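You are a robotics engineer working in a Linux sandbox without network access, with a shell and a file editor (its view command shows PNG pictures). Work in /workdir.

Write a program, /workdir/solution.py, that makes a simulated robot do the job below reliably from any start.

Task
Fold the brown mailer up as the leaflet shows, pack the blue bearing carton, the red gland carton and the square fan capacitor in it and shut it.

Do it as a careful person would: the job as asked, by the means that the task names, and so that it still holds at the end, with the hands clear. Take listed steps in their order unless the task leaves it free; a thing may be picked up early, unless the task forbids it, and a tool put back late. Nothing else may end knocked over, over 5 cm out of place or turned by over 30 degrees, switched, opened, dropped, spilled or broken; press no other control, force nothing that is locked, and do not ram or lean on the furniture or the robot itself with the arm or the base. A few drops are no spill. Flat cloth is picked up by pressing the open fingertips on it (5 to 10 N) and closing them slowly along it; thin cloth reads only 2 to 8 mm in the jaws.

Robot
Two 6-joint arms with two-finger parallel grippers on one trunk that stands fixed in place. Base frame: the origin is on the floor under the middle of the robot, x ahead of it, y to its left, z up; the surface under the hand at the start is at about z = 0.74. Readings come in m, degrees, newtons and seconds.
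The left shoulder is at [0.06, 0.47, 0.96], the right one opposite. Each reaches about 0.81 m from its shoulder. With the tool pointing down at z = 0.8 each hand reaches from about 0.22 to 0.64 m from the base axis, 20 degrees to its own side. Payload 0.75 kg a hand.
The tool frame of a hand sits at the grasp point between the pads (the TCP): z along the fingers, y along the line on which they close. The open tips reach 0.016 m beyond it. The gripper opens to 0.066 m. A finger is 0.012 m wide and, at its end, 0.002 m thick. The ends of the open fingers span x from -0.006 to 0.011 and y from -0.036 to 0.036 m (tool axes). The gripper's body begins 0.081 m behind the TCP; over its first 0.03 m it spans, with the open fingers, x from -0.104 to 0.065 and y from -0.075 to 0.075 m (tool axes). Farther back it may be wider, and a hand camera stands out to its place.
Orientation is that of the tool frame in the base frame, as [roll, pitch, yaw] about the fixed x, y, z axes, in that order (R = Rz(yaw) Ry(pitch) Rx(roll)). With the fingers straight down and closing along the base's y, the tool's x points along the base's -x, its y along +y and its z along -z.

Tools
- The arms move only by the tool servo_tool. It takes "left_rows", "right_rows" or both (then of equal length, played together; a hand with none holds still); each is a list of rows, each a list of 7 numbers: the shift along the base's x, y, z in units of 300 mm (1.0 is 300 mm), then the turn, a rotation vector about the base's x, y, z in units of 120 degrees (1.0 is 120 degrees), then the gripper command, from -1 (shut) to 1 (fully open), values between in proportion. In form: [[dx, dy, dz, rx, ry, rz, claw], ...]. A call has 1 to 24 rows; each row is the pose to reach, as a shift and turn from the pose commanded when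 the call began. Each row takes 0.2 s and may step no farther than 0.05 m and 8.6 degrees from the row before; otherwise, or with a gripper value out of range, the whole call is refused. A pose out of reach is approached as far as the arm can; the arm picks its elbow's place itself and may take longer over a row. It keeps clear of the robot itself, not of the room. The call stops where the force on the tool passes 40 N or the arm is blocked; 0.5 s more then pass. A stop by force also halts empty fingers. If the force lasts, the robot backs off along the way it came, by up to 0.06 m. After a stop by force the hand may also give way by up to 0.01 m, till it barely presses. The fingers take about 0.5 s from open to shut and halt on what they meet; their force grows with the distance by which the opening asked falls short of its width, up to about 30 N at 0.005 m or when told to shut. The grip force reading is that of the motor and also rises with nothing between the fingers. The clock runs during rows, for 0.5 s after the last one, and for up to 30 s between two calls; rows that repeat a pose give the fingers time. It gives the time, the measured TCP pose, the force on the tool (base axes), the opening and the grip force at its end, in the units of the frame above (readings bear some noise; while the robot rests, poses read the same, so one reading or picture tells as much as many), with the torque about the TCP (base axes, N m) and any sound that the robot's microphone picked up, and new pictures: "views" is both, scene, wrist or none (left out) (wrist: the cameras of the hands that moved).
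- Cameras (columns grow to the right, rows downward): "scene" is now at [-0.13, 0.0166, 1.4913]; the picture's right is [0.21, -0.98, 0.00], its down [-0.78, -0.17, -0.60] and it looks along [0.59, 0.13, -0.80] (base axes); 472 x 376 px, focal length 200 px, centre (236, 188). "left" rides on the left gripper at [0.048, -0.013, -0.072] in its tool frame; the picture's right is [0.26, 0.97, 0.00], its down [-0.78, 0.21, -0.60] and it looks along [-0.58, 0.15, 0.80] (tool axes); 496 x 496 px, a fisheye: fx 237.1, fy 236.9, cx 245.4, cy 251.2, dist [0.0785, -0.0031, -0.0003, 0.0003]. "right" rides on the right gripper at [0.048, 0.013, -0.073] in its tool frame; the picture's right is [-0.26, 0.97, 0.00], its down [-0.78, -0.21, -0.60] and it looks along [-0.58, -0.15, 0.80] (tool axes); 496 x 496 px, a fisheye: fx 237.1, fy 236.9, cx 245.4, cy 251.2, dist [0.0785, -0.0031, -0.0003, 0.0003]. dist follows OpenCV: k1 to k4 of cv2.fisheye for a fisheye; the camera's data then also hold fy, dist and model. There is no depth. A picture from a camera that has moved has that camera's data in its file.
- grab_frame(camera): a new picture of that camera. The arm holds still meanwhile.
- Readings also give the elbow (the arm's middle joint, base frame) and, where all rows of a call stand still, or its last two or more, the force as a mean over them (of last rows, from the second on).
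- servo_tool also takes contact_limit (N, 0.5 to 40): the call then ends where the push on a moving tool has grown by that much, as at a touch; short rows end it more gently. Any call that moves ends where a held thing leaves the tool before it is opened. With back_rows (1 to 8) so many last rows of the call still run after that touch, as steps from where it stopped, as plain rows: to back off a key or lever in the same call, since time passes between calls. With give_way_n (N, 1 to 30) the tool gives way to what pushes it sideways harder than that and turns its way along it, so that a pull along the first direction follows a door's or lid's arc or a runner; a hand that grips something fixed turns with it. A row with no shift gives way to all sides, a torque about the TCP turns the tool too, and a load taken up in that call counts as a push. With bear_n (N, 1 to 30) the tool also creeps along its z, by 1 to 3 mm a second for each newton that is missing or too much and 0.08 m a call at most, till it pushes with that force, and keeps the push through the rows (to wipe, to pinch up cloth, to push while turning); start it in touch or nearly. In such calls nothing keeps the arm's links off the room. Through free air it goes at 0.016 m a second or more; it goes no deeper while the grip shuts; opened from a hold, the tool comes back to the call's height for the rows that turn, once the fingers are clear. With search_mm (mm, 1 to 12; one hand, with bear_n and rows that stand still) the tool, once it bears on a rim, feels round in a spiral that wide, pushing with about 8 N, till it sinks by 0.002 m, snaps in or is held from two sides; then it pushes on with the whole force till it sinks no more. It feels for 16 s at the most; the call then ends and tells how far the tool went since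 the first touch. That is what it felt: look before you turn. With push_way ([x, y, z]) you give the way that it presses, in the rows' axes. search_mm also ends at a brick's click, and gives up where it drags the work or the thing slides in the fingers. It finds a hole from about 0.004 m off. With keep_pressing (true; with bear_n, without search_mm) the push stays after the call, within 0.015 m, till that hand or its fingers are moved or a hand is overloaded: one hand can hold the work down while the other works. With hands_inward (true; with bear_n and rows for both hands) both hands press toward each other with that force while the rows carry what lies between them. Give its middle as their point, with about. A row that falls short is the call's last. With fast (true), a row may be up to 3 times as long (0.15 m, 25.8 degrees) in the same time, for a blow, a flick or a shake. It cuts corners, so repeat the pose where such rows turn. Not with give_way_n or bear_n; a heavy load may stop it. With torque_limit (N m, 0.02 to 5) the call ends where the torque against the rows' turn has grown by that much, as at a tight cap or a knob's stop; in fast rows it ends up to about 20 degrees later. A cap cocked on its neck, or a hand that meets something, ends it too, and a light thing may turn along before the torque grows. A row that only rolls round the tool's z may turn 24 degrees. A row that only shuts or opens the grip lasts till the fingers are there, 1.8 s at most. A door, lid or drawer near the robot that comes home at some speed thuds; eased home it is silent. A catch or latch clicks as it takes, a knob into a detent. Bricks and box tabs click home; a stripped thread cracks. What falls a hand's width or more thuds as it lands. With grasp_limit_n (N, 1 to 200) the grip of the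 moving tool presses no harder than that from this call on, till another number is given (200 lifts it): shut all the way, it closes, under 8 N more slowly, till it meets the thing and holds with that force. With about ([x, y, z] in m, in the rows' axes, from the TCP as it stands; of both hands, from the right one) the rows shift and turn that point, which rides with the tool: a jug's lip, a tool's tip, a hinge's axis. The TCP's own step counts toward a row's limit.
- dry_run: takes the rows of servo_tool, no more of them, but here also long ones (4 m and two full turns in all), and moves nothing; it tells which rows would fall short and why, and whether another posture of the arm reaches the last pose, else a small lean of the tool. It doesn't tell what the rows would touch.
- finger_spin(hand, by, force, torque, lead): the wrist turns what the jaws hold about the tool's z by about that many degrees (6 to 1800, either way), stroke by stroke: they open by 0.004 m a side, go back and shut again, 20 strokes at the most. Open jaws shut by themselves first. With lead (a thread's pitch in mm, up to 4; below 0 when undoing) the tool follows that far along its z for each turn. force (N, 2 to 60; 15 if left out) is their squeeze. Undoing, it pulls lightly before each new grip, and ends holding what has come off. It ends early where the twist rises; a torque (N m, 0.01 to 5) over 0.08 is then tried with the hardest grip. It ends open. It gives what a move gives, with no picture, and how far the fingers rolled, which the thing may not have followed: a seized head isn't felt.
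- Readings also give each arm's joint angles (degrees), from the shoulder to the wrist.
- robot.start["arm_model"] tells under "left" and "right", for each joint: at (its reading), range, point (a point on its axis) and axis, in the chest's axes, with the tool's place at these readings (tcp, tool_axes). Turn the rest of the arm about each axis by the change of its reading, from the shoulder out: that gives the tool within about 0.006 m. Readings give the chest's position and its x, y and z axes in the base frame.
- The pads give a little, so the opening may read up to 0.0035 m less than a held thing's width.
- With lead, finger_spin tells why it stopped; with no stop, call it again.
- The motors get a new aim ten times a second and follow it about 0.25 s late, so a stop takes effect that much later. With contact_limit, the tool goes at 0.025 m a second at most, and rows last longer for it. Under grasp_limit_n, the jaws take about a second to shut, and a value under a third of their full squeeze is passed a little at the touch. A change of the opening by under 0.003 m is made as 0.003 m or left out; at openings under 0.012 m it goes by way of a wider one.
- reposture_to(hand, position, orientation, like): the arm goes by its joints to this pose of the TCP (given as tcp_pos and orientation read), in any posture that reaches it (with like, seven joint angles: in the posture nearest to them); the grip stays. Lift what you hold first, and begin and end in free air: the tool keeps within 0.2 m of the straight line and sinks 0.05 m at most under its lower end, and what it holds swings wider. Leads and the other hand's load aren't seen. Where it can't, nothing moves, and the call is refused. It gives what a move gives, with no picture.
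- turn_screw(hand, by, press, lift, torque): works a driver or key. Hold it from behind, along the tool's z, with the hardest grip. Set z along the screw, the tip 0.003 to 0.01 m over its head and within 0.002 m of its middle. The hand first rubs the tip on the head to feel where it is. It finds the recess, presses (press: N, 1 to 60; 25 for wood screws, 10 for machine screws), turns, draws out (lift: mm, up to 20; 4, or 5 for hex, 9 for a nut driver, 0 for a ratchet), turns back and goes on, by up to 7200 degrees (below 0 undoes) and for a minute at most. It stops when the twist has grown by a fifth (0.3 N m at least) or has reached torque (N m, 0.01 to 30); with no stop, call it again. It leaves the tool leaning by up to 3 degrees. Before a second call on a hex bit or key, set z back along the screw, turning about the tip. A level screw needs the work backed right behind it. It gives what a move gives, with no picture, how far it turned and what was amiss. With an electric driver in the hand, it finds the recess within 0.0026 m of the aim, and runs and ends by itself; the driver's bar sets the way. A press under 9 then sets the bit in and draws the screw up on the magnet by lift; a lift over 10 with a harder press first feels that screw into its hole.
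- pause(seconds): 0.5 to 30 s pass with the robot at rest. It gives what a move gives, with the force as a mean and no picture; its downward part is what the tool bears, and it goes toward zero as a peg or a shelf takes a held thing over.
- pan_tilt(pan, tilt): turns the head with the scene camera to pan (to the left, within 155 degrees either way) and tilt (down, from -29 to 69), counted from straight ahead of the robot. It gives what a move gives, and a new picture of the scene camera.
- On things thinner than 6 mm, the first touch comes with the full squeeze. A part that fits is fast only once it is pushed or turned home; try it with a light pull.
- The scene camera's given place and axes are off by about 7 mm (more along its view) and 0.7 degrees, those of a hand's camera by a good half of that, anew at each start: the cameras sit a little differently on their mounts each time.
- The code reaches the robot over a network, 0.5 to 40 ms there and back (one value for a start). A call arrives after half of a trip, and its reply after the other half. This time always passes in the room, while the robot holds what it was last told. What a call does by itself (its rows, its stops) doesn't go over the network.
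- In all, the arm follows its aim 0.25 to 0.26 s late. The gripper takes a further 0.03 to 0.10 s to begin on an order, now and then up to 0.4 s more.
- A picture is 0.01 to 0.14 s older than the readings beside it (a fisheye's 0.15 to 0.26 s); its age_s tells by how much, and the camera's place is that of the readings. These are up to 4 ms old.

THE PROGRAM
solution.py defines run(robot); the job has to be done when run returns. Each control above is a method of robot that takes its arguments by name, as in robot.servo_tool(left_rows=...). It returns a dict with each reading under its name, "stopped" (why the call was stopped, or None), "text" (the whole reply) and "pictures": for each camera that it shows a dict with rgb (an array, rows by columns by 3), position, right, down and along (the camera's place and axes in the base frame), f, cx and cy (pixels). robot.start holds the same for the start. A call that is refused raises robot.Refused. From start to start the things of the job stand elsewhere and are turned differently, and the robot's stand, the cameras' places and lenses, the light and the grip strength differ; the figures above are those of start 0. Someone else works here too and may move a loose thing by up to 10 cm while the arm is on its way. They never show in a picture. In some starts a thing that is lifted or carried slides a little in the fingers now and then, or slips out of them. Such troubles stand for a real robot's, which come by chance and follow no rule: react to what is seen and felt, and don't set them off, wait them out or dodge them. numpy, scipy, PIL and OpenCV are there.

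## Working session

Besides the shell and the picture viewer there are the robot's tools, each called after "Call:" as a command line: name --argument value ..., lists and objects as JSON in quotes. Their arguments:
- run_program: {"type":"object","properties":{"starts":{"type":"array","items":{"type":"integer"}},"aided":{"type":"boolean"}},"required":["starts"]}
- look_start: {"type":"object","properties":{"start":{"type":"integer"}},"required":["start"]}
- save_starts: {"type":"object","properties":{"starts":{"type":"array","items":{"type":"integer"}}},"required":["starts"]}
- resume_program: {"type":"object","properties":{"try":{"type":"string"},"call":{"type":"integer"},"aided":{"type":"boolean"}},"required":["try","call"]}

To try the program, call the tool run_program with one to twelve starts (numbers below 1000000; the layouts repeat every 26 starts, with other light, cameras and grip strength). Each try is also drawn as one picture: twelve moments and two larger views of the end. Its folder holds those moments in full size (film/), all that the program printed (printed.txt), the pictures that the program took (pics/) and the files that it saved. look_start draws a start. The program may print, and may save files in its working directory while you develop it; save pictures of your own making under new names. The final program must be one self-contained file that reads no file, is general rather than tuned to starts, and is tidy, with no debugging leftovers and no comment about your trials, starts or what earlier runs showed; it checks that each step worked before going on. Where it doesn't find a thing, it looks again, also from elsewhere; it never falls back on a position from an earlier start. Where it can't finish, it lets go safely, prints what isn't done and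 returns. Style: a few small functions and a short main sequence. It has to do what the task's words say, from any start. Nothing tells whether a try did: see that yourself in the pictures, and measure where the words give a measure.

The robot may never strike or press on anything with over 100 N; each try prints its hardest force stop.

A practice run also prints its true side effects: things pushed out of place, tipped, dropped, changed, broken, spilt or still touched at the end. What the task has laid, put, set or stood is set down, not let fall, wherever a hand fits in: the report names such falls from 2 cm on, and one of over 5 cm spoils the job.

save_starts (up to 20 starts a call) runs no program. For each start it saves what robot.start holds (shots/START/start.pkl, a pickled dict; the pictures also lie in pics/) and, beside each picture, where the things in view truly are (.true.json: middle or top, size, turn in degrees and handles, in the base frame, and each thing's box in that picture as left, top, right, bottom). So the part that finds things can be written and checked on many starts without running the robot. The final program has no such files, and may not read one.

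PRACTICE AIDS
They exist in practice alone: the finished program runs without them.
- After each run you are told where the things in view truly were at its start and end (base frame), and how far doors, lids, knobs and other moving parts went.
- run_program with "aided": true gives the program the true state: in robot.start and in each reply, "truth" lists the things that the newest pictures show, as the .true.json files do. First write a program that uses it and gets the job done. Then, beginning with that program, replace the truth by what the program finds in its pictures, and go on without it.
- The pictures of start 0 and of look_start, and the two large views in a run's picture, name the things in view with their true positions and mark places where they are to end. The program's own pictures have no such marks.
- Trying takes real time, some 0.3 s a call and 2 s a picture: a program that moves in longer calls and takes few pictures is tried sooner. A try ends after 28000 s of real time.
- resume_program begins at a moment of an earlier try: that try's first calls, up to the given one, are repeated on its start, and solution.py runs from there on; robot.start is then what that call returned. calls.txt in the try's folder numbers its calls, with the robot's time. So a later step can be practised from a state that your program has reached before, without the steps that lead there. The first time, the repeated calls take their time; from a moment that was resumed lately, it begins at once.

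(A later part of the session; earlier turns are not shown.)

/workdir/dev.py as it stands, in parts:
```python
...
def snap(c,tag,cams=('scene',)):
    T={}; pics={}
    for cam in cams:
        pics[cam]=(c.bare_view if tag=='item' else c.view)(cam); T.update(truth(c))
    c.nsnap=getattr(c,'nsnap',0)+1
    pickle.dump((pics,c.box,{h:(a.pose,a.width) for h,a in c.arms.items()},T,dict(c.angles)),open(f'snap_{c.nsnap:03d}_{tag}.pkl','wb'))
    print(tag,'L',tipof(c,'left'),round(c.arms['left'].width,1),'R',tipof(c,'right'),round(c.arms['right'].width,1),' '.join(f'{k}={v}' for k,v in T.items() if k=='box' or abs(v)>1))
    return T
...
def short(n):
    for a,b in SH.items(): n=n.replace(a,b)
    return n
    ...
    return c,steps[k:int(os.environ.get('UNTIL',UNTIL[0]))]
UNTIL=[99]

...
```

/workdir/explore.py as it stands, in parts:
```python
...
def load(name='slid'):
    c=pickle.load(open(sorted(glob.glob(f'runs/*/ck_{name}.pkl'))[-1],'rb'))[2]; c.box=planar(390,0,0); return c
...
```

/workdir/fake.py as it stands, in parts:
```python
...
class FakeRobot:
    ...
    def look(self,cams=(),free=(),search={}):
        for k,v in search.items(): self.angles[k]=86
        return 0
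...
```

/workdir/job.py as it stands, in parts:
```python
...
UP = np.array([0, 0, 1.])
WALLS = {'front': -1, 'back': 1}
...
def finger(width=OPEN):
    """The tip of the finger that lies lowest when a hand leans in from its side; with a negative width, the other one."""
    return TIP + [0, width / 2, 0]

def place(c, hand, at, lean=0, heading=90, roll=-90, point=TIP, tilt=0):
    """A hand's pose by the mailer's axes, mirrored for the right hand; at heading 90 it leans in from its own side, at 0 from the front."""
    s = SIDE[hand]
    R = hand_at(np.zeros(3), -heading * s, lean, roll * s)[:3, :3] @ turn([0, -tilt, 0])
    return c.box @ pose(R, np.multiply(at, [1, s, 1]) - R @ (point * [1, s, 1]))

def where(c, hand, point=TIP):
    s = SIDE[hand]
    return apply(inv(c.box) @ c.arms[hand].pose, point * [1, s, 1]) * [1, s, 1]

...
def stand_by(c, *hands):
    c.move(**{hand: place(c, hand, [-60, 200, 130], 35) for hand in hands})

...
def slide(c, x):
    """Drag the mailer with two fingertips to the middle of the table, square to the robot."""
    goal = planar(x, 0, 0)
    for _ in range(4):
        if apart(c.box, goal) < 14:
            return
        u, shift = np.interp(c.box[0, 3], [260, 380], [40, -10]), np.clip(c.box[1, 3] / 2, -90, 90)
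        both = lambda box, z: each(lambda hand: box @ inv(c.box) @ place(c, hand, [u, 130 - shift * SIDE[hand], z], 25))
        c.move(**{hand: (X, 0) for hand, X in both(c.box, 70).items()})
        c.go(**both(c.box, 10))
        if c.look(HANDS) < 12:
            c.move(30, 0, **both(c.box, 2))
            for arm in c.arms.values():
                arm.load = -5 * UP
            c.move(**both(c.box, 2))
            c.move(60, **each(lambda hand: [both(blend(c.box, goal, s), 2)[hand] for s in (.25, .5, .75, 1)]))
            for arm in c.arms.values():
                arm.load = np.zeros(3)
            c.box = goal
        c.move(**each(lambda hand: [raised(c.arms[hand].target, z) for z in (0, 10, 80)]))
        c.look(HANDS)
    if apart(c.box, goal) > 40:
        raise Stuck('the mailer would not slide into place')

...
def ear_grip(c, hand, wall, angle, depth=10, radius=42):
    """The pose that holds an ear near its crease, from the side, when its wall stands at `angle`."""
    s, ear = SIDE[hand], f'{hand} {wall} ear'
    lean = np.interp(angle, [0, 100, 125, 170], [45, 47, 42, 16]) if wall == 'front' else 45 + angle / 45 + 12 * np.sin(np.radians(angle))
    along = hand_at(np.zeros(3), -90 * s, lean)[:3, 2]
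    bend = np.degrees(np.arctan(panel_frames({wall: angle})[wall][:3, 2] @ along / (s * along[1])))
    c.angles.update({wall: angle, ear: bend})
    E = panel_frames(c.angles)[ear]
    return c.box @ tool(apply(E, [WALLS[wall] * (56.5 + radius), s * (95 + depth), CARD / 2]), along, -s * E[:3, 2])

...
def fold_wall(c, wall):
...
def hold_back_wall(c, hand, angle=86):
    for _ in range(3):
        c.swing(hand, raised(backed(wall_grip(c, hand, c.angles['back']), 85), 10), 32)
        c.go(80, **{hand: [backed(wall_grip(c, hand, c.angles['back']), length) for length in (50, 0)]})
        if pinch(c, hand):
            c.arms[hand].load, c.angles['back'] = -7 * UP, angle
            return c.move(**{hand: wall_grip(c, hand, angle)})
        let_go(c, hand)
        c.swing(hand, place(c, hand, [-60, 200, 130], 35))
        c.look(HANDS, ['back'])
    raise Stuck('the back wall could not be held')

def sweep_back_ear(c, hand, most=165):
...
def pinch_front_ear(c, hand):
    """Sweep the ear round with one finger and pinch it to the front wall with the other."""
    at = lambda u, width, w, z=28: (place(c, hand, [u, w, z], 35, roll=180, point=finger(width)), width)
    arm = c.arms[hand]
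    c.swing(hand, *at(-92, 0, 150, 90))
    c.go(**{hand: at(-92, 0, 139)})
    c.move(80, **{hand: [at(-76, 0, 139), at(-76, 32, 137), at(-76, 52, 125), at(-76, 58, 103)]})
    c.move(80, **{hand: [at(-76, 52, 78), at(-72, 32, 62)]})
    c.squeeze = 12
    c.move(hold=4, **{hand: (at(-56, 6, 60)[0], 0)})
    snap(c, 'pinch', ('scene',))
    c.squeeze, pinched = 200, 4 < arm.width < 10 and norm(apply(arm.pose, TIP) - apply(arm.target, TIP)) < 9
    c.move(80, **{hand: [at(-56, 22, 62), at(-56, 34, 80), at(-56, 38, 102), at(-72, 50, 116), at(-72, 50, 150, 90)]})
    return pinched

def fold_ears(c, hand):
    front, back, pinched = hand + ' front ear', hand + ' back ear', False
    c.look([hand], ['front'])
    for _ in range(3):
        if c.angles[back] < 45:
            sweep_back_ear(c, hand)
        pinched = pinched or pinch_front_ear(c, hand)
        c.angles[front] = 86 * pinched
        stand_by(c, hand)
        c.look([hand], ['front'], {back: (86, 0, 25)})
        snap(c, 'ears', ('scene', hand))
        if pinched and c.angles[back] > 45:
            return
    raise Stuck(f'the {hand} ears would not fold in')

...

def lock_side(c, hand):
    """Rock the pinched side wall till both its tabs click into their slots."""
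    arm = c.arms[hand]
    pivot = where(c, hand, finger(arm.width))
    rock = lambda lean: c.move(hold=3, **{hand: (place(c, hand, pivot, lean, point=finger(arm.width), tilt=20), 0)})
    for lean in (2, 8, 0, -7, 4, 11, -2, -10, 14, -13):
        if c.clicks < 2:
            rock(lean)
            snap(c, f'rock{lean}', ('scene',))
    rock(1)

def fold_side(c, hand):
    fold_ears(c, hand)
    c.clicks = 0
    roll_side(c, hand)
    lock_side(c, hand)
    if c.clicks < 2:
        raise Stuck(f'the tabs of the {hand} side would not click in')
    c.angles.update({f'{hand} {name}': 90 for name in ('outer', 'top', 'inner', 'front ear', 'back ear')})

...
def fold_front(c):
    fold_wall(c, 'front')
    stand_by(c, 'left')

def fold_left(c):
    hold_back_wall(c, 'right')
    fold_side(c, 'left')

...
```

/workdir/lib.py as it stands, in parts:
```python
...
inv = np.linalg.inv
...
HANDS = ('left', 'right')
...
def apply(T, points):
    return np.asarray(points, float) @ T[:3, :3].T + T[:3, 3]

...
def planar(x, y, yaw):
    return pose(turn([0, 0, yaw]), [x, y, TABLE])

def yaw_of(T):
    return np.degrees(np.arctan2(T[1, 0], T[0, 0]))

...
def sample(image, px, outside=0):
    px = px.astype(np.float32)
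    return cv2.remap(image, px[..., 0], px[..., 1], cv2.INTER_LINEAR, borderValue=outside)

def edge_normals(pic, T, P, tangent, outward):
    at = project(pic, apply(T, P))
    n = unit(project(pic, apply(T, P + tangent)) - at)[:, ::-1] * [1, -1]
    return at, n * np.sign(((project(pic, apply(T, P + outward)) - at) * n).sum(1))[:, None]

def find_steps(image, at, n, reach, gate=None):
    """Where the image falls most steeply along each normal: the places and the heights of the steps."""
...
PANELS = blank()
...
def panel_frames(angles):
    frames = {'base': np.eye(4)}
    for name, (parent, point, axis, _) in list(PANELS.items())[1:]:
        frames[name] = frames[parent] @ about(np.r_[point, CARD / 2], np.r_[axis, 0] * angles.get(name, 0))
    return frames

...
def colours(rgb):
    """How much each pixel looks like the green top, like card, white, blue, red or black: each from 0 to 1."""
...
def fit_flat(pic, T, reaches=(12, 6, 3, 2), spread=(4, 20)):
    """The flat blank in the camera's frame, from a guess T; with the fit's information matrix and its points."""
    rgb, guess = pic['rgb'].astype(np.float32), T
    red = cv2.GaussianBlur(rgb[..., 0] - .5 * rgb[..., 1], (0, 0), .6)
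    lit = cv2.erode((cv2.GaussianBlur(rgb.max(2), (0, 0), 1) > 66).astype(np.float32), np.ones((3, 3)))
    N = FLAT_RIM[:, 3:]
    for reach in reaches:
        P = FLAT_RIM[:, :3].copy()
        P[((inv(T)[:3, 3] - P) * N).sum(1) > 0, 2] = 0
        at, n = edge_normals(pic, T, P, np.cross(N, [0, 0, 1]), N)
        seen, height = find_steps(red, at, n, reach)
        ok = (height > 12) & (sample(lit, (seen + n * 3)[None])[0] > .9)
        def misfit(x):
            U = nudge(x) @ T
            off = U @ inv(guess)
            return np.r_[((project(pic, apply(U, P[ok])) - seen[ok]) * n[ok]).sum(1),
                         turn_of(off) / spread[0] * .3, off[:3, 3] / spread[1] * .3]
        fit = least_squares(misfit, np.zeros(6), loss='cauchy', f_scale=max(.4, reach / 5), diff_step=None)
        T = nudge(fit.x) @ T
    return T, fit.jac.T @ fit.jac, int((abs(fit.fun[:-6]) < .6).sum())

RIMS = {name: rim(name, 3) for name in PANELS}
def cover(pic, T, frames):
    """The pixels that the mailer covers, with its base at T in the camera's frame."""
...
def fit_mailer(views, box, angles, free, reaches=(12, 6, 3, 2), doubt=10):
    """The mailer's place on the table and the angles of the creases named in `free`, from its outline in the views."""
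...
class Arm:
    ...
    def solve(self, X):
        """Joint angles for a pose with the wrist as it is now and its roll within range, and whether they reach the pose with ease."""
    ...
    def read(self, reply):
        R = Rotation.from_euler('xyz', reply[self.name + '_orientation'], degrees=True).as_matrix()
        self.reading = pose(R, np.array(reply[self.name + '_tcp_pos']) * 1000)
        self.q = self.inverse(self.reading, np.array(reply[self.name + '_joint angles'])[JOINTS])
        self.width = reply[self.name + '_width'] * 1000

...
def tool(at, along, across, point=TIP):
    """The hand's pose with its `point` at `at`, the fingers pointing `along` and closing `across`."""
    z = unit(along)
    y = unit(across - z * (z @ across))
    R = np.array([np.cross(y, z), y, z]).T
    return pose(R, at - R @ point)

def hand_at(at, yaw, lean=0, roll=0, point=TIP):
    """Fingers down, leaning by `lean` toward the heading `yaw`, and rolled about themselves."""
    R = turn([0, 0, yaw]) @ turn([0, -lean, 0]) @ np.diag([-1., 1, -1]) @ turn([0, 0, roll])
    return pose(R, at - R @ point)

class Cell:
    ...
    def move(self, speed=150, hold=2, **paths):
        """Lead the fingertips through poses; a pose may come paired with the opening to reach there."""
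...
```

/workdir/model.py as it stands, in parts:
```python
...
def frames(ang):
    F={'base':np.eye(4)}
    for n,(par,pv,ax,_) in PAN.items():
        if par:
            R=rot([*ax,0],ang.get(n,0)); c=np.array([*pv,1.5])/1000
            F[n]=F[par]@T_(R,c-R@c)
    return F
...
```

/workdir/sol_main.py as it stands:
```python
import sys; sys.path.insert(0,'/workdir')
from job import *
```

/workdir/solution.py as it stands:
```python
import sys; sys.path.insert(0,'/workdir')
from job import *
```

```bash
cd /workdir && python3 -c "
import pickle,job
from job import *
c=pickle.load(open('runs/047_start7/ck_s4.pkl','rb'))[2]
print(c.arms['left'].limits.T)
def grip(hand,angle,bend,slant):
    s=SIDE[hand]; E=panel_frames({'front':angle,hand+' front ear':bend})[hand+' front ear']
    a=np.radians(slant)
    return c.box@E@tool([-98.5,s*105,1.5],[np.sin(a),-s*np.cos(a),0],[0,0,-s])
for ang,bend in ((0,45),(0,30),(160,-55),(165,-62),(170,-70)):
  for sl in (-45,-30,-15,0,15,30,45):
    X=grip('left',ang,bend,sl); print(ang,bend,sl,c.arms['left'].solve(X)[0])
"
```

```text
[[-175. -104.    2. -175. -105. -175.]
 [ 175.   70.  178.  175.  126.  175.]]
0 45 -45 [ 34.2  53.9  87.4  55.4  78.8 -18.2]
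0 45 -30 [ 34.7  44.5 102.8  63.7  61.5 -25.7]
0 45 -15 [ 37.2  37.1 116.1  79.6  45.6 -38.2]
0 45 0 [ 42.4  32.3 127.  109.9  34.1 -62. ]
0 45 15 [ 50.7  30.9 134.4 154.2  33.3 -95.9]
0 45 30 [  61.6   33.4  138.4  175.    44.1 -118.6]
0 45 45 [  74.1   38.   144.1  175.    61.7 -123.7]
0 30 -45 [ 31.5  57.5  88.8  63.7  82.5 -35.7]
0 30 -30 [ 31.   49.6 104.5  75.3  68.5 -46. ]
0 30 -15 [ 32.6  43.8 118.1  94.2  58.1 -60.8]
0 30 0 [ 37.2  40.5 129.2 121.   54.2 -79.8]
0 30 15 [ 45.7  40.2 136.7 151.5  58.4 -96.8]
0 30 30 [  57.9   42.6  139.6  175.    66.5 -106.1]
0 30 45 [  71.5   46.1  143.   175.    77.2 -107.6]
160 -55 -45 [ 68.8  45.2 137.4 175.   74.3  36.3]
160 -55 -30 [ 59.9  37.7 133.2 175.   52.2  33.6]
160 -55 -15 [ 51.7  31.8 127.6 175.   28.6  42.6]
160 -55 0 [ 44.8  29.8 121.2 125.2  15.3  95.9]
160 -55 15 [ 39.6  32.  111.1  63.9  27.4 152.3]
160 -55 30 [ 36.3  38.   97.9  46.6  47.5 167.1]
160 -55 45 [ 34.6  46.9  81.8  39.9  68.4 173.4]
165 -62 -45 [ 69.8  40.9 137.8 175.   64.2  29. ]
165 -62 -30 [ 61.   34.5 131.6 175.   40.8  24.5]
165 -62 -15 [ 52.6  30.2 123.4 175.   15.1  30.4]
165 -62 0 [ 46.   29.8 115.4  64.6  10.6 160. ]
165 -62 15 [ 40.8  33.5 104.8  43.1  32.2 177.7]
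165 -62 30 [  37.3   40.6   91.2   37.9   53.8 -178.7]
165 -62 45 [  35.3   50.6   74.6   36.1   75.1 -175.9]
170 -70 -45 [ 71.   37.4 137.5 175.   54.7  18.8]
170 -70 -30 [ 62.6  32.5 129.8 175.   31.6   9. ]
170 -70 -15 [ 53.6  30.4 115.6 110.8  -8.1 120.9]
170 -70 0 [  47.3   31.5  107.8   19.2   20.4 -151.9]
170 -70 15 [  42.2   36.5   96.7   28.    41.4 -163. ]
170 -70 30 [  38.6   44.5   82.7   30.5   62.4 -165.6]
170 -70 45 [  36.3   55.5   65.3   32.6   83.4 -165. ]
```

```bash
cd /workdir && python3 -c "
import pickle,job
from job import *
c=pickle.load(open('runs/047_start7/ck_s4.pkl','rb'))[2]
def grip(hand,angle,lean,head,depth=10,radius=42,wall='front'):
    s, ear = SIDE[hand], f'{hand} {wall} ear'
    along = hand_at(np.zeros(3), -head * s, lean)[:3, 2]
    F=panel_frames({wall: angle})[wall]
    bend = np.degrees(np.arctan(F[:3, 2] @ along / (s * along[1])))
    E = panel_frames({wall:angle,ear:bend})[ear]
    return c.box @ tool(apply(E, [WALLS[wall] * (56.5 + radius), s * (95 + depth), CARD / 2]), along, -s * E[:3, 2]),bend
for x in (390,430):
 c.box=planar(x,0,0)
 for lean,head in ((48,90),(36,90),(32,90),(32,80),(32,70),(28,60),(28,75),(24,60)):
    X,b=grip('left',168,lean,head); print(x,lean,head,round(b),c.arms['left'].solve(X)[0])
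"
```

```text
390 48 90 -41 [ 33.7  37.1 114.1  93.6  38.2 121.3]
390 36 90 -53 [ 38.   34.  110.   68.6  29.8 151.2]
390 32 90 -57 [ 39.5  33.6 108.1  57.5  29.  163.8]
390 32 80 -58 [ 41.6  32.1 111.5  62.8  21.7 160.1]
390 32 70 -60 [ 44.1  30.9 114.   67.5  14.5 157.6]
390 28 60 -66 [  47.6   30.5  112.5   31.3   11.2 -163.8]
390 28 75 -63 [ 43.9  31.6 110.2  46.4  19.5 178.5]
390 24 60 -69 [  48.    31.   109.2   16.7   16.9 -149.1]
430 48 90 -41 [ 30.6  40.4 105.7  84.8  39.9 129.3]
430 36 90 -53 [ 34.7  37.8 101.7  60.8  33.6 157.3]
430 32 90 -57 [ 36.1  37.5  99.8  51.1  33.3 168.2]
430 32 80 -58 [ 37.9  35.7 103.7  54.5  25.8 166.1]
430 32 70 -60 [ 40.2  34.3 106.7  56.2  18.4 166.1]
430 28 60 -66 [  43.5   33.8  105.4   29.5   15.7 -165.3]
430 28 75 -63 [  40.1   35.2  102.6   41.    24.1 -178.8]
430 24 60 -69 [  44.    34.5  102.    17.9   21.2 -153.5]
```

```bash
cd /workdir && python3 - <<'EOF'
s=open('job.py').read()
def rep(a,b):
    global s
    assert s.count(a)==1,a
    s=s.replace(a,b)
rep("""    lean = np.interp(angle, [0, 100, 125, 170], [45, 47, 42, 16]) if wall == 'front' else 45 + angle / 45 + 12 * np.sin(np.radians(angle))
    along = hand_at(np.zeros(3), -90 * s, lean)[:3, 2]
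""","""    over = np.interp(angle, [115, 160], [0, 1]) * (wall == 'front')
    along = hand_at(np.zeros(3), (8 * over - 90) * s, 45 + angle / 45 + 12 * (wall == 'back') * np.sin(np.radians(angle)) - 17 * over)[:3, 2]
""")
a=s.index("def lock_side"); b=s.index("def fold_side")
s=s[:a]+'''def lock_side(c, hand):
    """Rock the pinched side wall, which draws its inner half down, till both tabs click into their slots."""
    arm = c.arms[hand]
    pivot, arm.load = where(c, hand, finger(arm.width)), -4 * UP
    def rock(lean, squeeze):
        c.squeeze = squeeze
        c.move(hold=3, **{hand: (None, 0)})
        c.move(hold=3, **{hand: (place(c, hand, pivot, lean, point=finger(arm.width), tilt=20), 0)})
        snap(c, f'rock{lean}', ('scene',))
    for _ in range(5):
        if c.clicks < 2:
            rock(9, 4 if arm.width < 11 else 200)
            rock(-7, 200)

'''+s[b:]
rep("""    hold_back_wall(c, 'right')
""","""    c.look(HANDS, ['back'])
    hold_back_wall(c, 'right')
""")
rep("""    fold_wall(c, 'front')
    stand_by(c, 'left')
""","""    fold_wall(c, 'front')
    stand_by(c, *HANDS)
""")
rep("4 < arm.width < 10 and","4 < arm.width < 13 and")
rep("""    c.look([hand], ['front'])
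    for _ in range(3):""","""    c.look(HANDS)
    for _ in range(3):""")
rep("c.look([hand], ['front'], {back: (86, 0, 25)})","c.look(HANDS, search={back: (86, -5, 25)})")
open('job.py','w').write(s)
EOF
UNTIL=5 python3 fake.py s4 -v | grep raise; sed -i 's/^UNTIL=\[99\]/UNTIL=[8]/' dev.py; grep -n 'MARK s4' runs/047_start{0,3,12,7}/log.txt
```

```text
  raise_wall:309 {'l finger/left front ear': 0, 'r finger/right front ear': 0}
  raise_wall:311 {'l finger/front': 7, 'l finger/left front ear': 0, 'r finger/front': 7, 'r finger/right front ear': 0}
runs/047_start0/log.txt:41:MARK s4 call 227 t 305.6
runs/047_start3/log.txt:46:MARK s4 call 237 t 303.2
runs/047_start12/log.txt:51:MARK s4 call 259 t 364.1
runs/047_start7/log.txt:46:MARK s4 call 260 t 341.2
```

```bash
cd /workdir && cat > ev1.py <<'EOF'
import glob,pickle,sys,numpy as np,lib,dev
from lib import *
GAUGE={'start0':(1,5,.9),'start12':(6.5,-1,0),'start7':(3,1.5,0),'start3':(1,-3.5,0)}
def variant(mode):
    def om(pic,T,frames,reach):
        rgb, mask, out = pic['rgb'].astype(np.float32), cover(pic, T, frames), {}
        ch={'a':rgb[...,0]-.5*rgb[...,1],'b':rgb[...,0]-rgb[...,2],'c':rgb[...,0]-.5*rgb[...,1],'d':rgb[...,0]-rgb[...,1]}[mode]
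        red = cv2.GaussianBlur(ch, (0, 0), .6)
        card=colours(rgb)['card']
        gate=None if mode=='a' else (lambda a,b:(sample(card,a+(a-b)*.4)>.5)*(sample(card,b+(b-a)*.7)<.5))
        lit = cv2.erode((cv2.GaussianBlur(rgb.max(2), (0, 0), 1) > 60).astype(np.float32), np.ones((3, 3)))
        for name, points in RIMS.items():
            U, P, N = T @ frames[name], points[:, :3].copy(), points[:, 3:]
            eye = inv(U)[:3, 3]
            P[(((eye - P) * N).sum(1) > 0) == (eye[2] > 0), 2] = 0
            at, n = edge_normals(pic, U, P, np.cross(N, [0, 0, 1]), N)
            seen, height = find_steps(red, at, n, reach,gate)
            free = sample(mask, at[:, None] + n[:, None] * np.array([2, 3.5, 5])[:, None]).max(1) == 0
            ok = free & (height > 12) & (sample(lit, (seen + n * 3)[None])[0] > .9) & (apply(U, P)[:, 2] > 10)
            out[name] = P[ok], seen[ok], n[ok]
        return out
    return om
for f in sorted(glob.glob('runs/04[67]*/snap_*_ears.pkl')+glob.glob('runs/047*/snap_*_free.pkl')):
    pics,box,arms,T,ang=pickle.load(open(f,'rb'))
    g=np.array(GAUGE[f.split('/')[1][4:]]); b=T['box']; t=np.r_[np.array(b[0][:2])*1000,b[1]]+g
    A=dict(ang)
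    for n in PANELS:
        if dev.short(n) in T: A[n]=T[dev.short(n)]
    if 'ears' in f: A['front']=T.get('front',80)
    hand=[k for k in pics if k!='scene'][0]
    row=[]
    for mode in 'abcd':
        lib.outline_matches=variant(mode)
        B,a,n=fit_mailer([pics[hand]],planar(*(t+[4,-4,1.5])),A,['front'] if 'ears' in f else [])
        row.append(f'{np.r_[B[:2,3],yaw_of(B)]-t} {a.get("front",0)-A.get("front",0):.0f} n{n}')
    print(f[5:16],f[-12:-4],' | '.join(row))
EOF
python3 ev1.py
```

```text
046_start0/ 007_ears [ 7.9 -5.7  2. ] 1 n185 | [ 1.5 -1.3 -0.2] 0 n370 | [ 1.7 -1.6 -0.2] 14 n259 | [ 1.2 -1.  -0.2] 0 n342
046_start12 007_ears [ 0.3 -1.2  0. ] 22 n256 | [-0.3 -0.4  0. ] 21 n253 | [ 0.3 -1.2  0. ] 21 n246 | [-0.4 -0.1 -0. ] 21 n229
046_start7/ 007_ears [ 1.5  0.  -0. ] 26 n249 | [ 1.2  0.4 -0.1] 23 n253 | [ 1.4  0.  -0.1] 25 n237 | [ 0.9  0.7 -0.1] 23 n230
046_start7/ 009_ears [0.6 0.  0.1] 26 n253 | [0.3 0.3 0.1] 22 n251 | [0.6 0.1 0.1] 23 n242 | [0.1 0.7 0.1] 22 n222
046_start7/ 011_ears [0.9 0.3 0.2] 26 n254 | [0.6 0.6 0.2] 21 n254 | [0.9 0.3 0.2] 23 n244 | [0.3 1.  0.2] 21 n230
047_start0/ 002_free [-1.8 -1.3 -0.1] 0 n245 | [-0.8 -0.2 -0.4] 0 n313 | [-1.7 -1.6 -0.1] 0 n230 | [-0.9 -1.8 -0.5] 0 n228
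047_start0/ 004_free [ 1.3  0.5 -0.1] 0 n116 | [ 0.4 -0.4  0.2] 0 n153 | [ 1.2  0.5 -0.1] 0 n113 | [ 0.5 -0.2  0.2] 0 n171
047_start0/ 007_ears [ 5.3 -4.4  1.5] 9 n188 | [ 1.  -1.3 -0. ] 0 n367 | [ 1.1 -1.7 -0.1] 16 n267 | [ 0.7 -0.9 -0.1] 1 n343
047_start12 002_free [-1.  -3.4 -0. ] 0 n241 | [-1.5 -2.  -0. ] 0 n342 | [-2.3 -2.2  0.5] 0 n235 | [-1.5 -1.7 -0.1] 0 n257
047_start12 004_free [ 0.8  0.6 -0.4] 0 n147 | [-0.1  0.7 -0.1] 0 n173 | [ 0.7  0.6 -0.4] 0 n141 | [-0.1  0.8 -0.1] 0 n175
047_start12 007_ears [ 0.9 -0.3 -0.8] 19 n337 | [ 0.4  0.3 -0.7] 2 n379 | [ 1.  -0.4 -0.7] 2 n334 | [ 0.4  0.4 -0.7] 2 n349
047_start12 011_ears [ 1.1  0.7 -0. ] -0 n310 | [ 0.8  0.3 -0. ] 0 n342 | [ 1.1  0.8 -0. ] -0 n306 | [ 0.7  0.2 -0. ] 0 n320
047_start3/ 002_free [-1.5 -4.7  0.2] 0 n225 | [-1.1 -3.3  0.2] 0 n309 | [-1.4 -4.4  0.2] 0 n229 | [-1.3 -2.3  0.2] 0 n234
047_start3/ 004_free [ 0.1  2.6 -0.4] 0 n141 | [-0.5  1.9 -0.2] 0 n166 | [ 0.1  2.5 -0.4] 0 n134 | [-0.6  1.7 -0.2] 0 n164
047_start3/ 007_ears [ 0.  -0.4  0. ] 26 n272 | [-0.4 -0.1  0.1] 1 n389 | [ 0.2 -0.6  0.1] 21 n265 | [-0.7  0.4  0. ] 1 n340
047_start3/ 009_ears [-0.4 -0.1 -0. ] 22 n256 | [-0.8  0.2  0. ] 1 n369 | [-0.3 -0.2  0. ] 19 n252 | [-1.1  0.7 -0. ] 1 n330
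047_start7/ 002_free [-0.5 -2.9  0.5] 0 n286 | [ 0.1 -2.1  0.2] 0 n271 | [-0.4 -3.   0.4] 0 n263 | [ 0.  -1.   0.2] 0 n258
047_start7/ 004_free [ 1.1  0.4 -0.7] 0 n125 | [ 0.5 -0.1 -0.6] 0 n139 | [ 1.   0.5 -0.7] 0 n123 | [ 0.4 -0.1 -0.5] 0 n145
047_start7/ 007_ears [ 0.7 -0.4 -0.3] 21 n337 | [ 0.6 -0.2 -0.2] 0 n369 | [ 0.8 -0.5 -0.2] -0 n342 | [ 0.3  0.2 -0.2] 0 n345
```

```bash
cd /workdir && python3 - <<'EOF'
s=open('lib.py').read()
def rep(a,b):
    global s
    assert s.count(a)==1,a
    s=s.replace(a,b)
rep("""cover(pic, T, frames), {}
    red = cv2.GaussianBlur(rgb[..., 0] - .5 * rgb[..., 1], (0, 0), .6)
""","""cover(pic, T, frames), {}
    warmth, card = cv2.GaussianBlur(rgb[..., 0] - rgb[..., 2], (0, 0), .6), colours(rgb)['card']
    leaves_card = lambda a, b: (sample(card, a + (a - b) * .4) > .5) * (sample(card, b + (b - a) * .7) < .5)
""")
rep("""        seen, height = find_steps(red, at, n, reach)
        free =""","""        seen, height = find_steps(warmth, at, n, reach, leaves_card)
        free =""")
open('lib.py','w').write(s)
EOF
cp sol_main.py solution.py; UNTIL=8 python3 fake.py s4 | tail -8
```

```text
  roll_side:410 {'r dq': 22}
  roll_side:413 {'hands': 12}
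MARK s7 100
  square_up:443 {'hands': 12}
  let_go:64 {'hands': 12}
  let_go:65 {'hands': 0}
  seat_sides:450 {'hands': 15, 'l dq': 21, 'r dq': 21}
MARK s8 108
```

Call:
run_program --starts '[0,3,7]' --aided true

```text
start 0: the program ran to its end; ended at 632 s after 468 calls; force stops 0; side effects: none; picture: runs/051_start0/film.png
truly, at the start (base frame, m): brown mailer middle [0.3, 0.111, 0.741], turned -76.0 degrees; blue bearing carton middle [0.286, 0.407, 0.748], turned 1.0 degrees; brown mailer inside top [0.304, 0.112, 0.743], turned -76.0 degrees; red gland carton middle [0.512, 0.418, 0.749], turned -34.0 degrees; square fan capacitor middle [0.392, -0.282, 0.748], turned 19.0 degrees; brown mailer left lid wing middle [0.442, 0.261, 0.741], turned to 0.0 degrees (shut 90.0, open 0.0); brown mailer left back ear middle [0.354, 0.249, 0.741], turned to 0.0 degrees (shut 90.0, open 0.0); brown mailer left inner wall middle [0.251, 0.304, 0.741], turned to 0.0 degrees (shut 90.0, open 0.0); brown mailer left wall top middle [0.259, 0.271, 0.741], turned to 0.0 degrees (shut 90.0, open 0.0); brown mailer left outer wall middle [0.268, 0.237, 0.741], turned to -0.0 degrees (shut 90.0, open 0.0); brown mailer right front ear middle [0.246, -0.026, 0.741], turned to -0.0 degrees (shut 90.0, open 0.0); brown mailer right outer wall middle [0.332, -0.015, 0.741], turned to -0.0 degrees (shut 90.0, open 0.0); brown mailer lid middle [0.469, 0.154, 0.741], turned to -0.0 degrees (shut 90.0, open 0.0); brown mailer right wall top middle [0.341, -0.049, 0.741], turned to 0.0 degrees (shut 90.0, open 0.0); brown mailer back wall middle [0.386, 0.133, 0.741], turned to -0.0 degrees (shut 90.0, open 0.0); brown mailer right inner wall middle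 [0.349, -0.082, 0.741], turned to 0.0 degrees (shut 90.0, open 0.0)
truly, at the end (base frame, m): brown mailer middle [0.362, -0.006, 0.741], turned -91.0 degrees; blue bearing carton middle [0.286, 0.407, 0.748], turned 1.0 degrees; brown mailer inside top [0.366, -0.007, 0.743], turned -91.0 degrees; red gland carton middle [0.512, 0.418, 0.749], turned -34.0 degrees; square fan capacitor middle [0.395, -0.445, 0.748], turned 14.0 degrees; brown mailer left lid wing middle [0.422, 0.102, 0.86], turned to 0.1 degrees (shut 90.0, open 0.0); brown mailer right lid wing middle [0.416, -0.118, 0.86], turned to 1.0 degrees (shut 90.0, open 0.0); blue motor stator middle [0.388, -0.79, 0.765], turned -90.0 degrees; brown mailer left wall top middle [0.364, 0.089, 0.805], turned to 83.9 degrees (shut 90.0, open 0.0); brown mailer right wall top middle [0.36, -0.102, 0.805], turned to 89.5 degrees (shut 90.0, open 0.0); brown mailer left outer wall middle [0.364, 0.092, 0.773], turned to 89.6 degrees (shut 90.0, open 0.0); brown mailer left front ear middle [0.332, 0.089, 0.772], turned to 89.5 degrees (shut 90.0, open 0.0); brown mailer right outer wall middle [0.359, -0.105, 0.773], turned to 89.6 degrees (shut 90.0, open 0.0); brown mailer left inner wall middle [0.364, 0.085, 0.774], turned to 95.5 degrees (shut 90.0, open 0.0); brown mailer right inner wall middle [0.36, -0.098, 0.774], turned to 89.9 degrees (shut 90.0, open 0.0); brown mailer right back ear middle [0.391, -0.102, 0.772], turned to 89.5 degrees (shut 90.0, open 0.0)
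truly, parts that move: brown mailer left lid wing turns from 90 (shut) to 0 (open) degrees: 0 at the start, 0 to 0.2 on the way, 0.1 at the end; brown mailer left back ear turns from 90 (shut) to 0 (open) degrees: 0 at the start, -34.5 to 168.6 on the way, 89.5 at the end; brown mailer left inner wall turns from 90 (shut) to 0 (open) degrees: 0 at the start, 0 to 112.7 on the way, 95.5 at the end; brown mailer left wall top turns from 90 (shut) to 0 (open) degrees: 0 at the start, -0.3 to 92.2 on the way, 83.9 at the end; brown mailer left outer wall turns from 90 (shut) to 0 (open) degrees: -0 at the start, -0.4 to 90.4 on the way, 89.6 at the end; brown mailer right front ear turns from 90 (shut) to 0 (open) degrees: -0 at the start, -61 to 172 on the way, 89.5 at the end; brown mailer right outer wall turns from 90 (shut) to 0 (open) degrees: -0 at the start, -0.2 to 90.4 on the way, 89.6 at the end; brown mailer lid turns from 90 (shut) to 0 (open) degrees: -0 at the start, -0.3 to 0.2 on the way, 0.1 at the end

start 3: the program ran to its end; ended at 603 s after 459 calls; force stops 0; side effects: none; picture: runs/051_start3/film.png
truly, at the start (base frame, m): brown mailer middle [0.31, 0.064, 0.741], turned -115.0 degrees; blue bearing carton middle [0.408, 0.561, 0.748], turned 2.0 degrees; brown mailer inside top [0.314, 0.063, 0.743], turned -115.0 degrees; red gland carton middle [0.365, 0.384, 0.749], turned -91.0 degrees; square fan capacitor middle [0.384, -0.225, 0.748], turned 117.0 degrees; brown mailer right outer wall middle [0.256, -0.054, 0.741], turned to -0.0 degrees (shut 90.0, open 0.0); brown mailer right back ear middle [0.339, -0.081, 0.741], turned to 0.0 degrees (shut 90.0, open 0.0); brown mailer right wall top middle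 [0.241, -0.086, 0.741], turned to 0.0 degrees (shut 90.0, open 0.0); brown mailer back wall middle [0.39, 0.028, 0.741], turned to -0.0 degrees (shut 90.0, open 0.0); brown mailer right front ear middle [0.181, -0.009, 0.741], turned to -0.0 degrees (shut 90.0, open 0.0); brown mailer right inner wall middle [0.227, -0.117, 0.741], turned to 0.0 degrees (shut 90.0, open 0.0); brown mailer front wall middle [0.23, 0.101, 0.741], turned to 0.0 degrees (shut 90.0, open 0.0); brown mailer left inner wall middle [0.393, 0.245, 0.741], turned to 0.0 degrees (shut 90.0, open 0.0); brown mailer right lid wing middle [0.423, -0.109, 0.741], turned to 0.0 degrees (shut 90.0, open 0.0); brown mailer lid middle [0.469, -0.008, 0.741], turned to -0.0 degrees (shut 90.0, open 0.0); brown mailer left wall top middle [0.379, 0.214, 0.741], turned to 0.0 degrees (shut 90.0, open 0.0)
truly, at the end (base frame, m): brown mailer middle [0.362, 0.006, 0.741], turned -90.0 degrees; blue bearing carton middle [0.408, 0.561, 0.748], turned 2.0 degrees; brown mailer inside top [0.366, 0.006, 0.743], turned -90.0 degrees; red gland carton middle [0.399, 0.448, 0.749], turned -91.0 degrees; square fan capacitor middle [0.399, -0.44, 0.748], turned 116.0 degrees; blue motor stator middle [0.338, -0.69, 0.765], turned -90.0 degrees; brown mailer left lid wing middle [0.419, 0.116, 0.86], turned to 0.2 degrees (shut 90.0, open 0.0); brown mailer right lid wing middle [0.42, -0.105, 0.86], turned to 0.2 degrees (shut 90.0, open 0.0); drive end shield middle [0.265, -0.78, 0.779], turned -90.0 degrees; brown mailer left wall top middle [0.362, 0.101, 0.805], turned to 81.8 degrees (shut 90.0, open 0.0); brown mailer right wall top middle [0.362, -0.09, 0.804], turned to 91.5 degrees (shut 90.0, open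 0.0); brown mailer left outer wall middle [0.362, 0.104, 0.773], turned to 89.6 degrees (shut 90.0, open 0.0); brown mailer right outer wall middle [0.362, -0.093, 0.773], turned to 89.6 degrees (shut 90.0, open 0.0); brown mailer left inner wall middle [0.362, 0.097, 0.774], turned to 97.5 degrees (shut 90.0, open 0.0); brown mailer right inner wall middle [0.362, -0.086, 0.773], turned to 87.9 degrees (shut 90.0, open 0.0); little yellow capacitor middle [0.445, -0.81, 0.762], turned -90.0 degrees
truly, parts that move: brown mailer right outer wall turns from 90 (shut) to 0 (open) degrees: -0 at the start, -0.1 to 90.4 on the way, 89.6 at the end; brown mailer right back ear turns from 90 (shut) to 0 (open) degrees: 0 at the start, -33.6 to 167.4 on the way, 89.7 at the end; brown mailer right wall top turns from 90 (shut) to 0 (open) degrees: 0 at the start, -0.7 to 99.2 on the way, 91.5 at the end; brown mailer back wall turns from 90 (shut) to 0 (open) degrees: -0 at the start, -0.2 to 149.8 on the way, 87.8 at the end; brown mailer right front ear turns from 90 (shut) to 0 (open) degrees: -0 at the start, -59.7 to 172 on the way, 89.5 at the end; brown mailer right inner wall turns from 90 (shut) to 0 (open) degrees: 0 at the start, 0 to 110.9 on the way, 87.9 at the end; brown mailer front wall turns from 90 (shut) to 0 (open) degrees: 0 at the start, -0.4 to 157.6 on the way, 89.4 at the end; brown mailer left inner wall turns from 90 (shut) to 0 (open) degrees: 0 at the start, 0 to 111.1 on the way, 97.5 at the end

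start 7: the program ran to its end; ended at 541 s after 413 calls; force stops 0; side effects: none; picture: runs/051_start7/film.png
truly, at the start (base frame, m): brown mailer middle [0.309, 0.089, 0.741], turned -80.0 degrees; blue bearing carton middle [0.272, 0.487, 0.748], turned 62.0 degrees; brown mailer inside top [0.313, 0.09, 0.743], turned -80.0 degrees; red gland carton middle [0.478, 0.32, 0.749], turned -165.0 degrees; square fan capacitor middle [0.406, -0.389, 0.748], turned 164.0 degrees; brown mailer right wall top middle [0.338, -0.073, 0.741], turned to 0.0 degrees (shut 90.0, open 0.0); brown mailer right outer wall middle [0.332, -0.039, 0.741], turned to -0.0 degrees (shut 90.0, open 0.0); brown mailer right inner wall middle [0.344, -0.107, 0.741], turned to 0.0 degrees (shut 90.0, open 0.0); brown mailer right back ear middle [0.415, -0.013, 0.741], turned to 0.0 degrees (shut 90.0, open 0.0); brown mailer right front ear middle [0.245, -0.044, 0.741], turned to -0.0 degrees (shut 90.0, open 0.0); brown mailer right lid wing middle [0.5, 0.012, 0.741], turned to 0.0 degrees (shut 90.0, open 0.0); brown mailer back wall middle [0.396, 0.105, 0.741], turned to -0.0 degrees (shut 90.0, open 0.0); brown mailer front wall middle [0.222, 0.074, 0.741], turned to 0.0 degrees (shut 90.0, open 0.0); brown mailer lid middle [0.481, 0.12, 0.741], turned to -0.0 degrees (shut 90.0, open 0.0); brown mailer left inner wall middle [0.274, 0.285, 0.741], turned to 0.0 degrees (shut 90.0, open 0.0); brown mailer left back ear middle [0.373, 0.223, 0.741], turned to 0.0 degrees (shut 90.0, open 0.0)
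truly, at the end (base frame, m): brown mailer middle [0.392, -0.015, 0.741], turned -90.0 degrees; blue bearing carton middle [0.272, 0.487, 0.748], turned 62.0 degrees; brown mailer inside top [0.396, -0.015, 0.743], turned -90.0 degrees; red gland carton middle [0.396, 0.44, 0.749], turned -165.0 degrees; square fan capacitor middle [0.393, -0.447, 0.748], turned 162.0 degrees; brown mailer right lid wing middle [0.476, -0.126, 0.857], turned to 0.3 degrees (shut 90.0, open 0.0); brown mailer left front ear middle [0.358, 0.081, 0.774], turned to 87.4 degrees (shut 90.0, open 0.0); brown mailer left lid wing middle [0.477, 0.095, 0.857], turned to 0.1 degrees (shut 90.0, open 0.0); brown mailer right back ear middle [0.457, -0.135, 0.77], turned to -5.0 degrees (shut 90.0, open 0.0); brown mailer left back ear middle [0.432, 0.081, 0.777], turned to 86.5 degrees (shut 90.0, open 0.0); brown mailer lid middle [0.476, -0.015, 0.856], turned to -0.0 degrees (shut 90.0, open 0.0); brown mailer front wall middle [0.332, -0.014, 0.773], turned to 84.2 degrees (shut 90.0, open 0.0); brown mailer tuck flap middle [0.496, -0.015, 0.937], turned to -0.0 degrees (shut 90.0, open 0.0); brown mailer left outer wall middle [0.393, 0.115, 0.741], turned to -0.0 degrees (shut 90.0, open 0.0); brown mailer right inner wall middle [0.391, -0.212, 0.752], turned to 17.6 degrees (shut 90.0, open 0.0); brown mailer right wall top middle [0.391, -0.18, 0.742], turned to 0.0 degrees (shut 90.0, open 0.0)
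truly, parts that move: brown mailer right wall top turns from 90 (shut) to 0 (open) degrees: 0 at the start, -0.5 to 1.8 on the way, 0 at the end; brown mailer right outer wall turns from 90 (shut) to 0 (open) degrees: -0 at the start, -0.2 to 1.5 on the way, 0.6 at the end; brown mailer right inner wall turns from 90 (shut) to 0 (open) degrees: 0 at the start, 0 to 44 on the way, 17.6 at the end; brown mailer right back ear turns from 90 (shut) to 0 (open) degrees: 0 at the start, -34.1 to 45 on the way, -5 at the end; brown mailer right front ear turns from 90 (shut) to 0 (open) degrees: -0 at the start, -59.1 to 40.8 on the way, -20.2 at the end; brown mailer right lid wing turns from 90 (shut) to 0 (open) degrees: 0 at the start, 0 to 0.4 on the way, 0.3 at the end; brown mailer back wall turns from 90 (shut) to 0 (open) degrees: -0 at the start, -0.1 to 102.8 on the way, 76.4 at the end; brown mailer front wall turns from 90 (shut) to 0 (open) degrees: 0 at the start, -0.1 to 157.5 on the way, 84.2 at the end
Stopped because the tabs of the left side would not click in. Not done: fold the left side, fold the right side, seat the side walls
```

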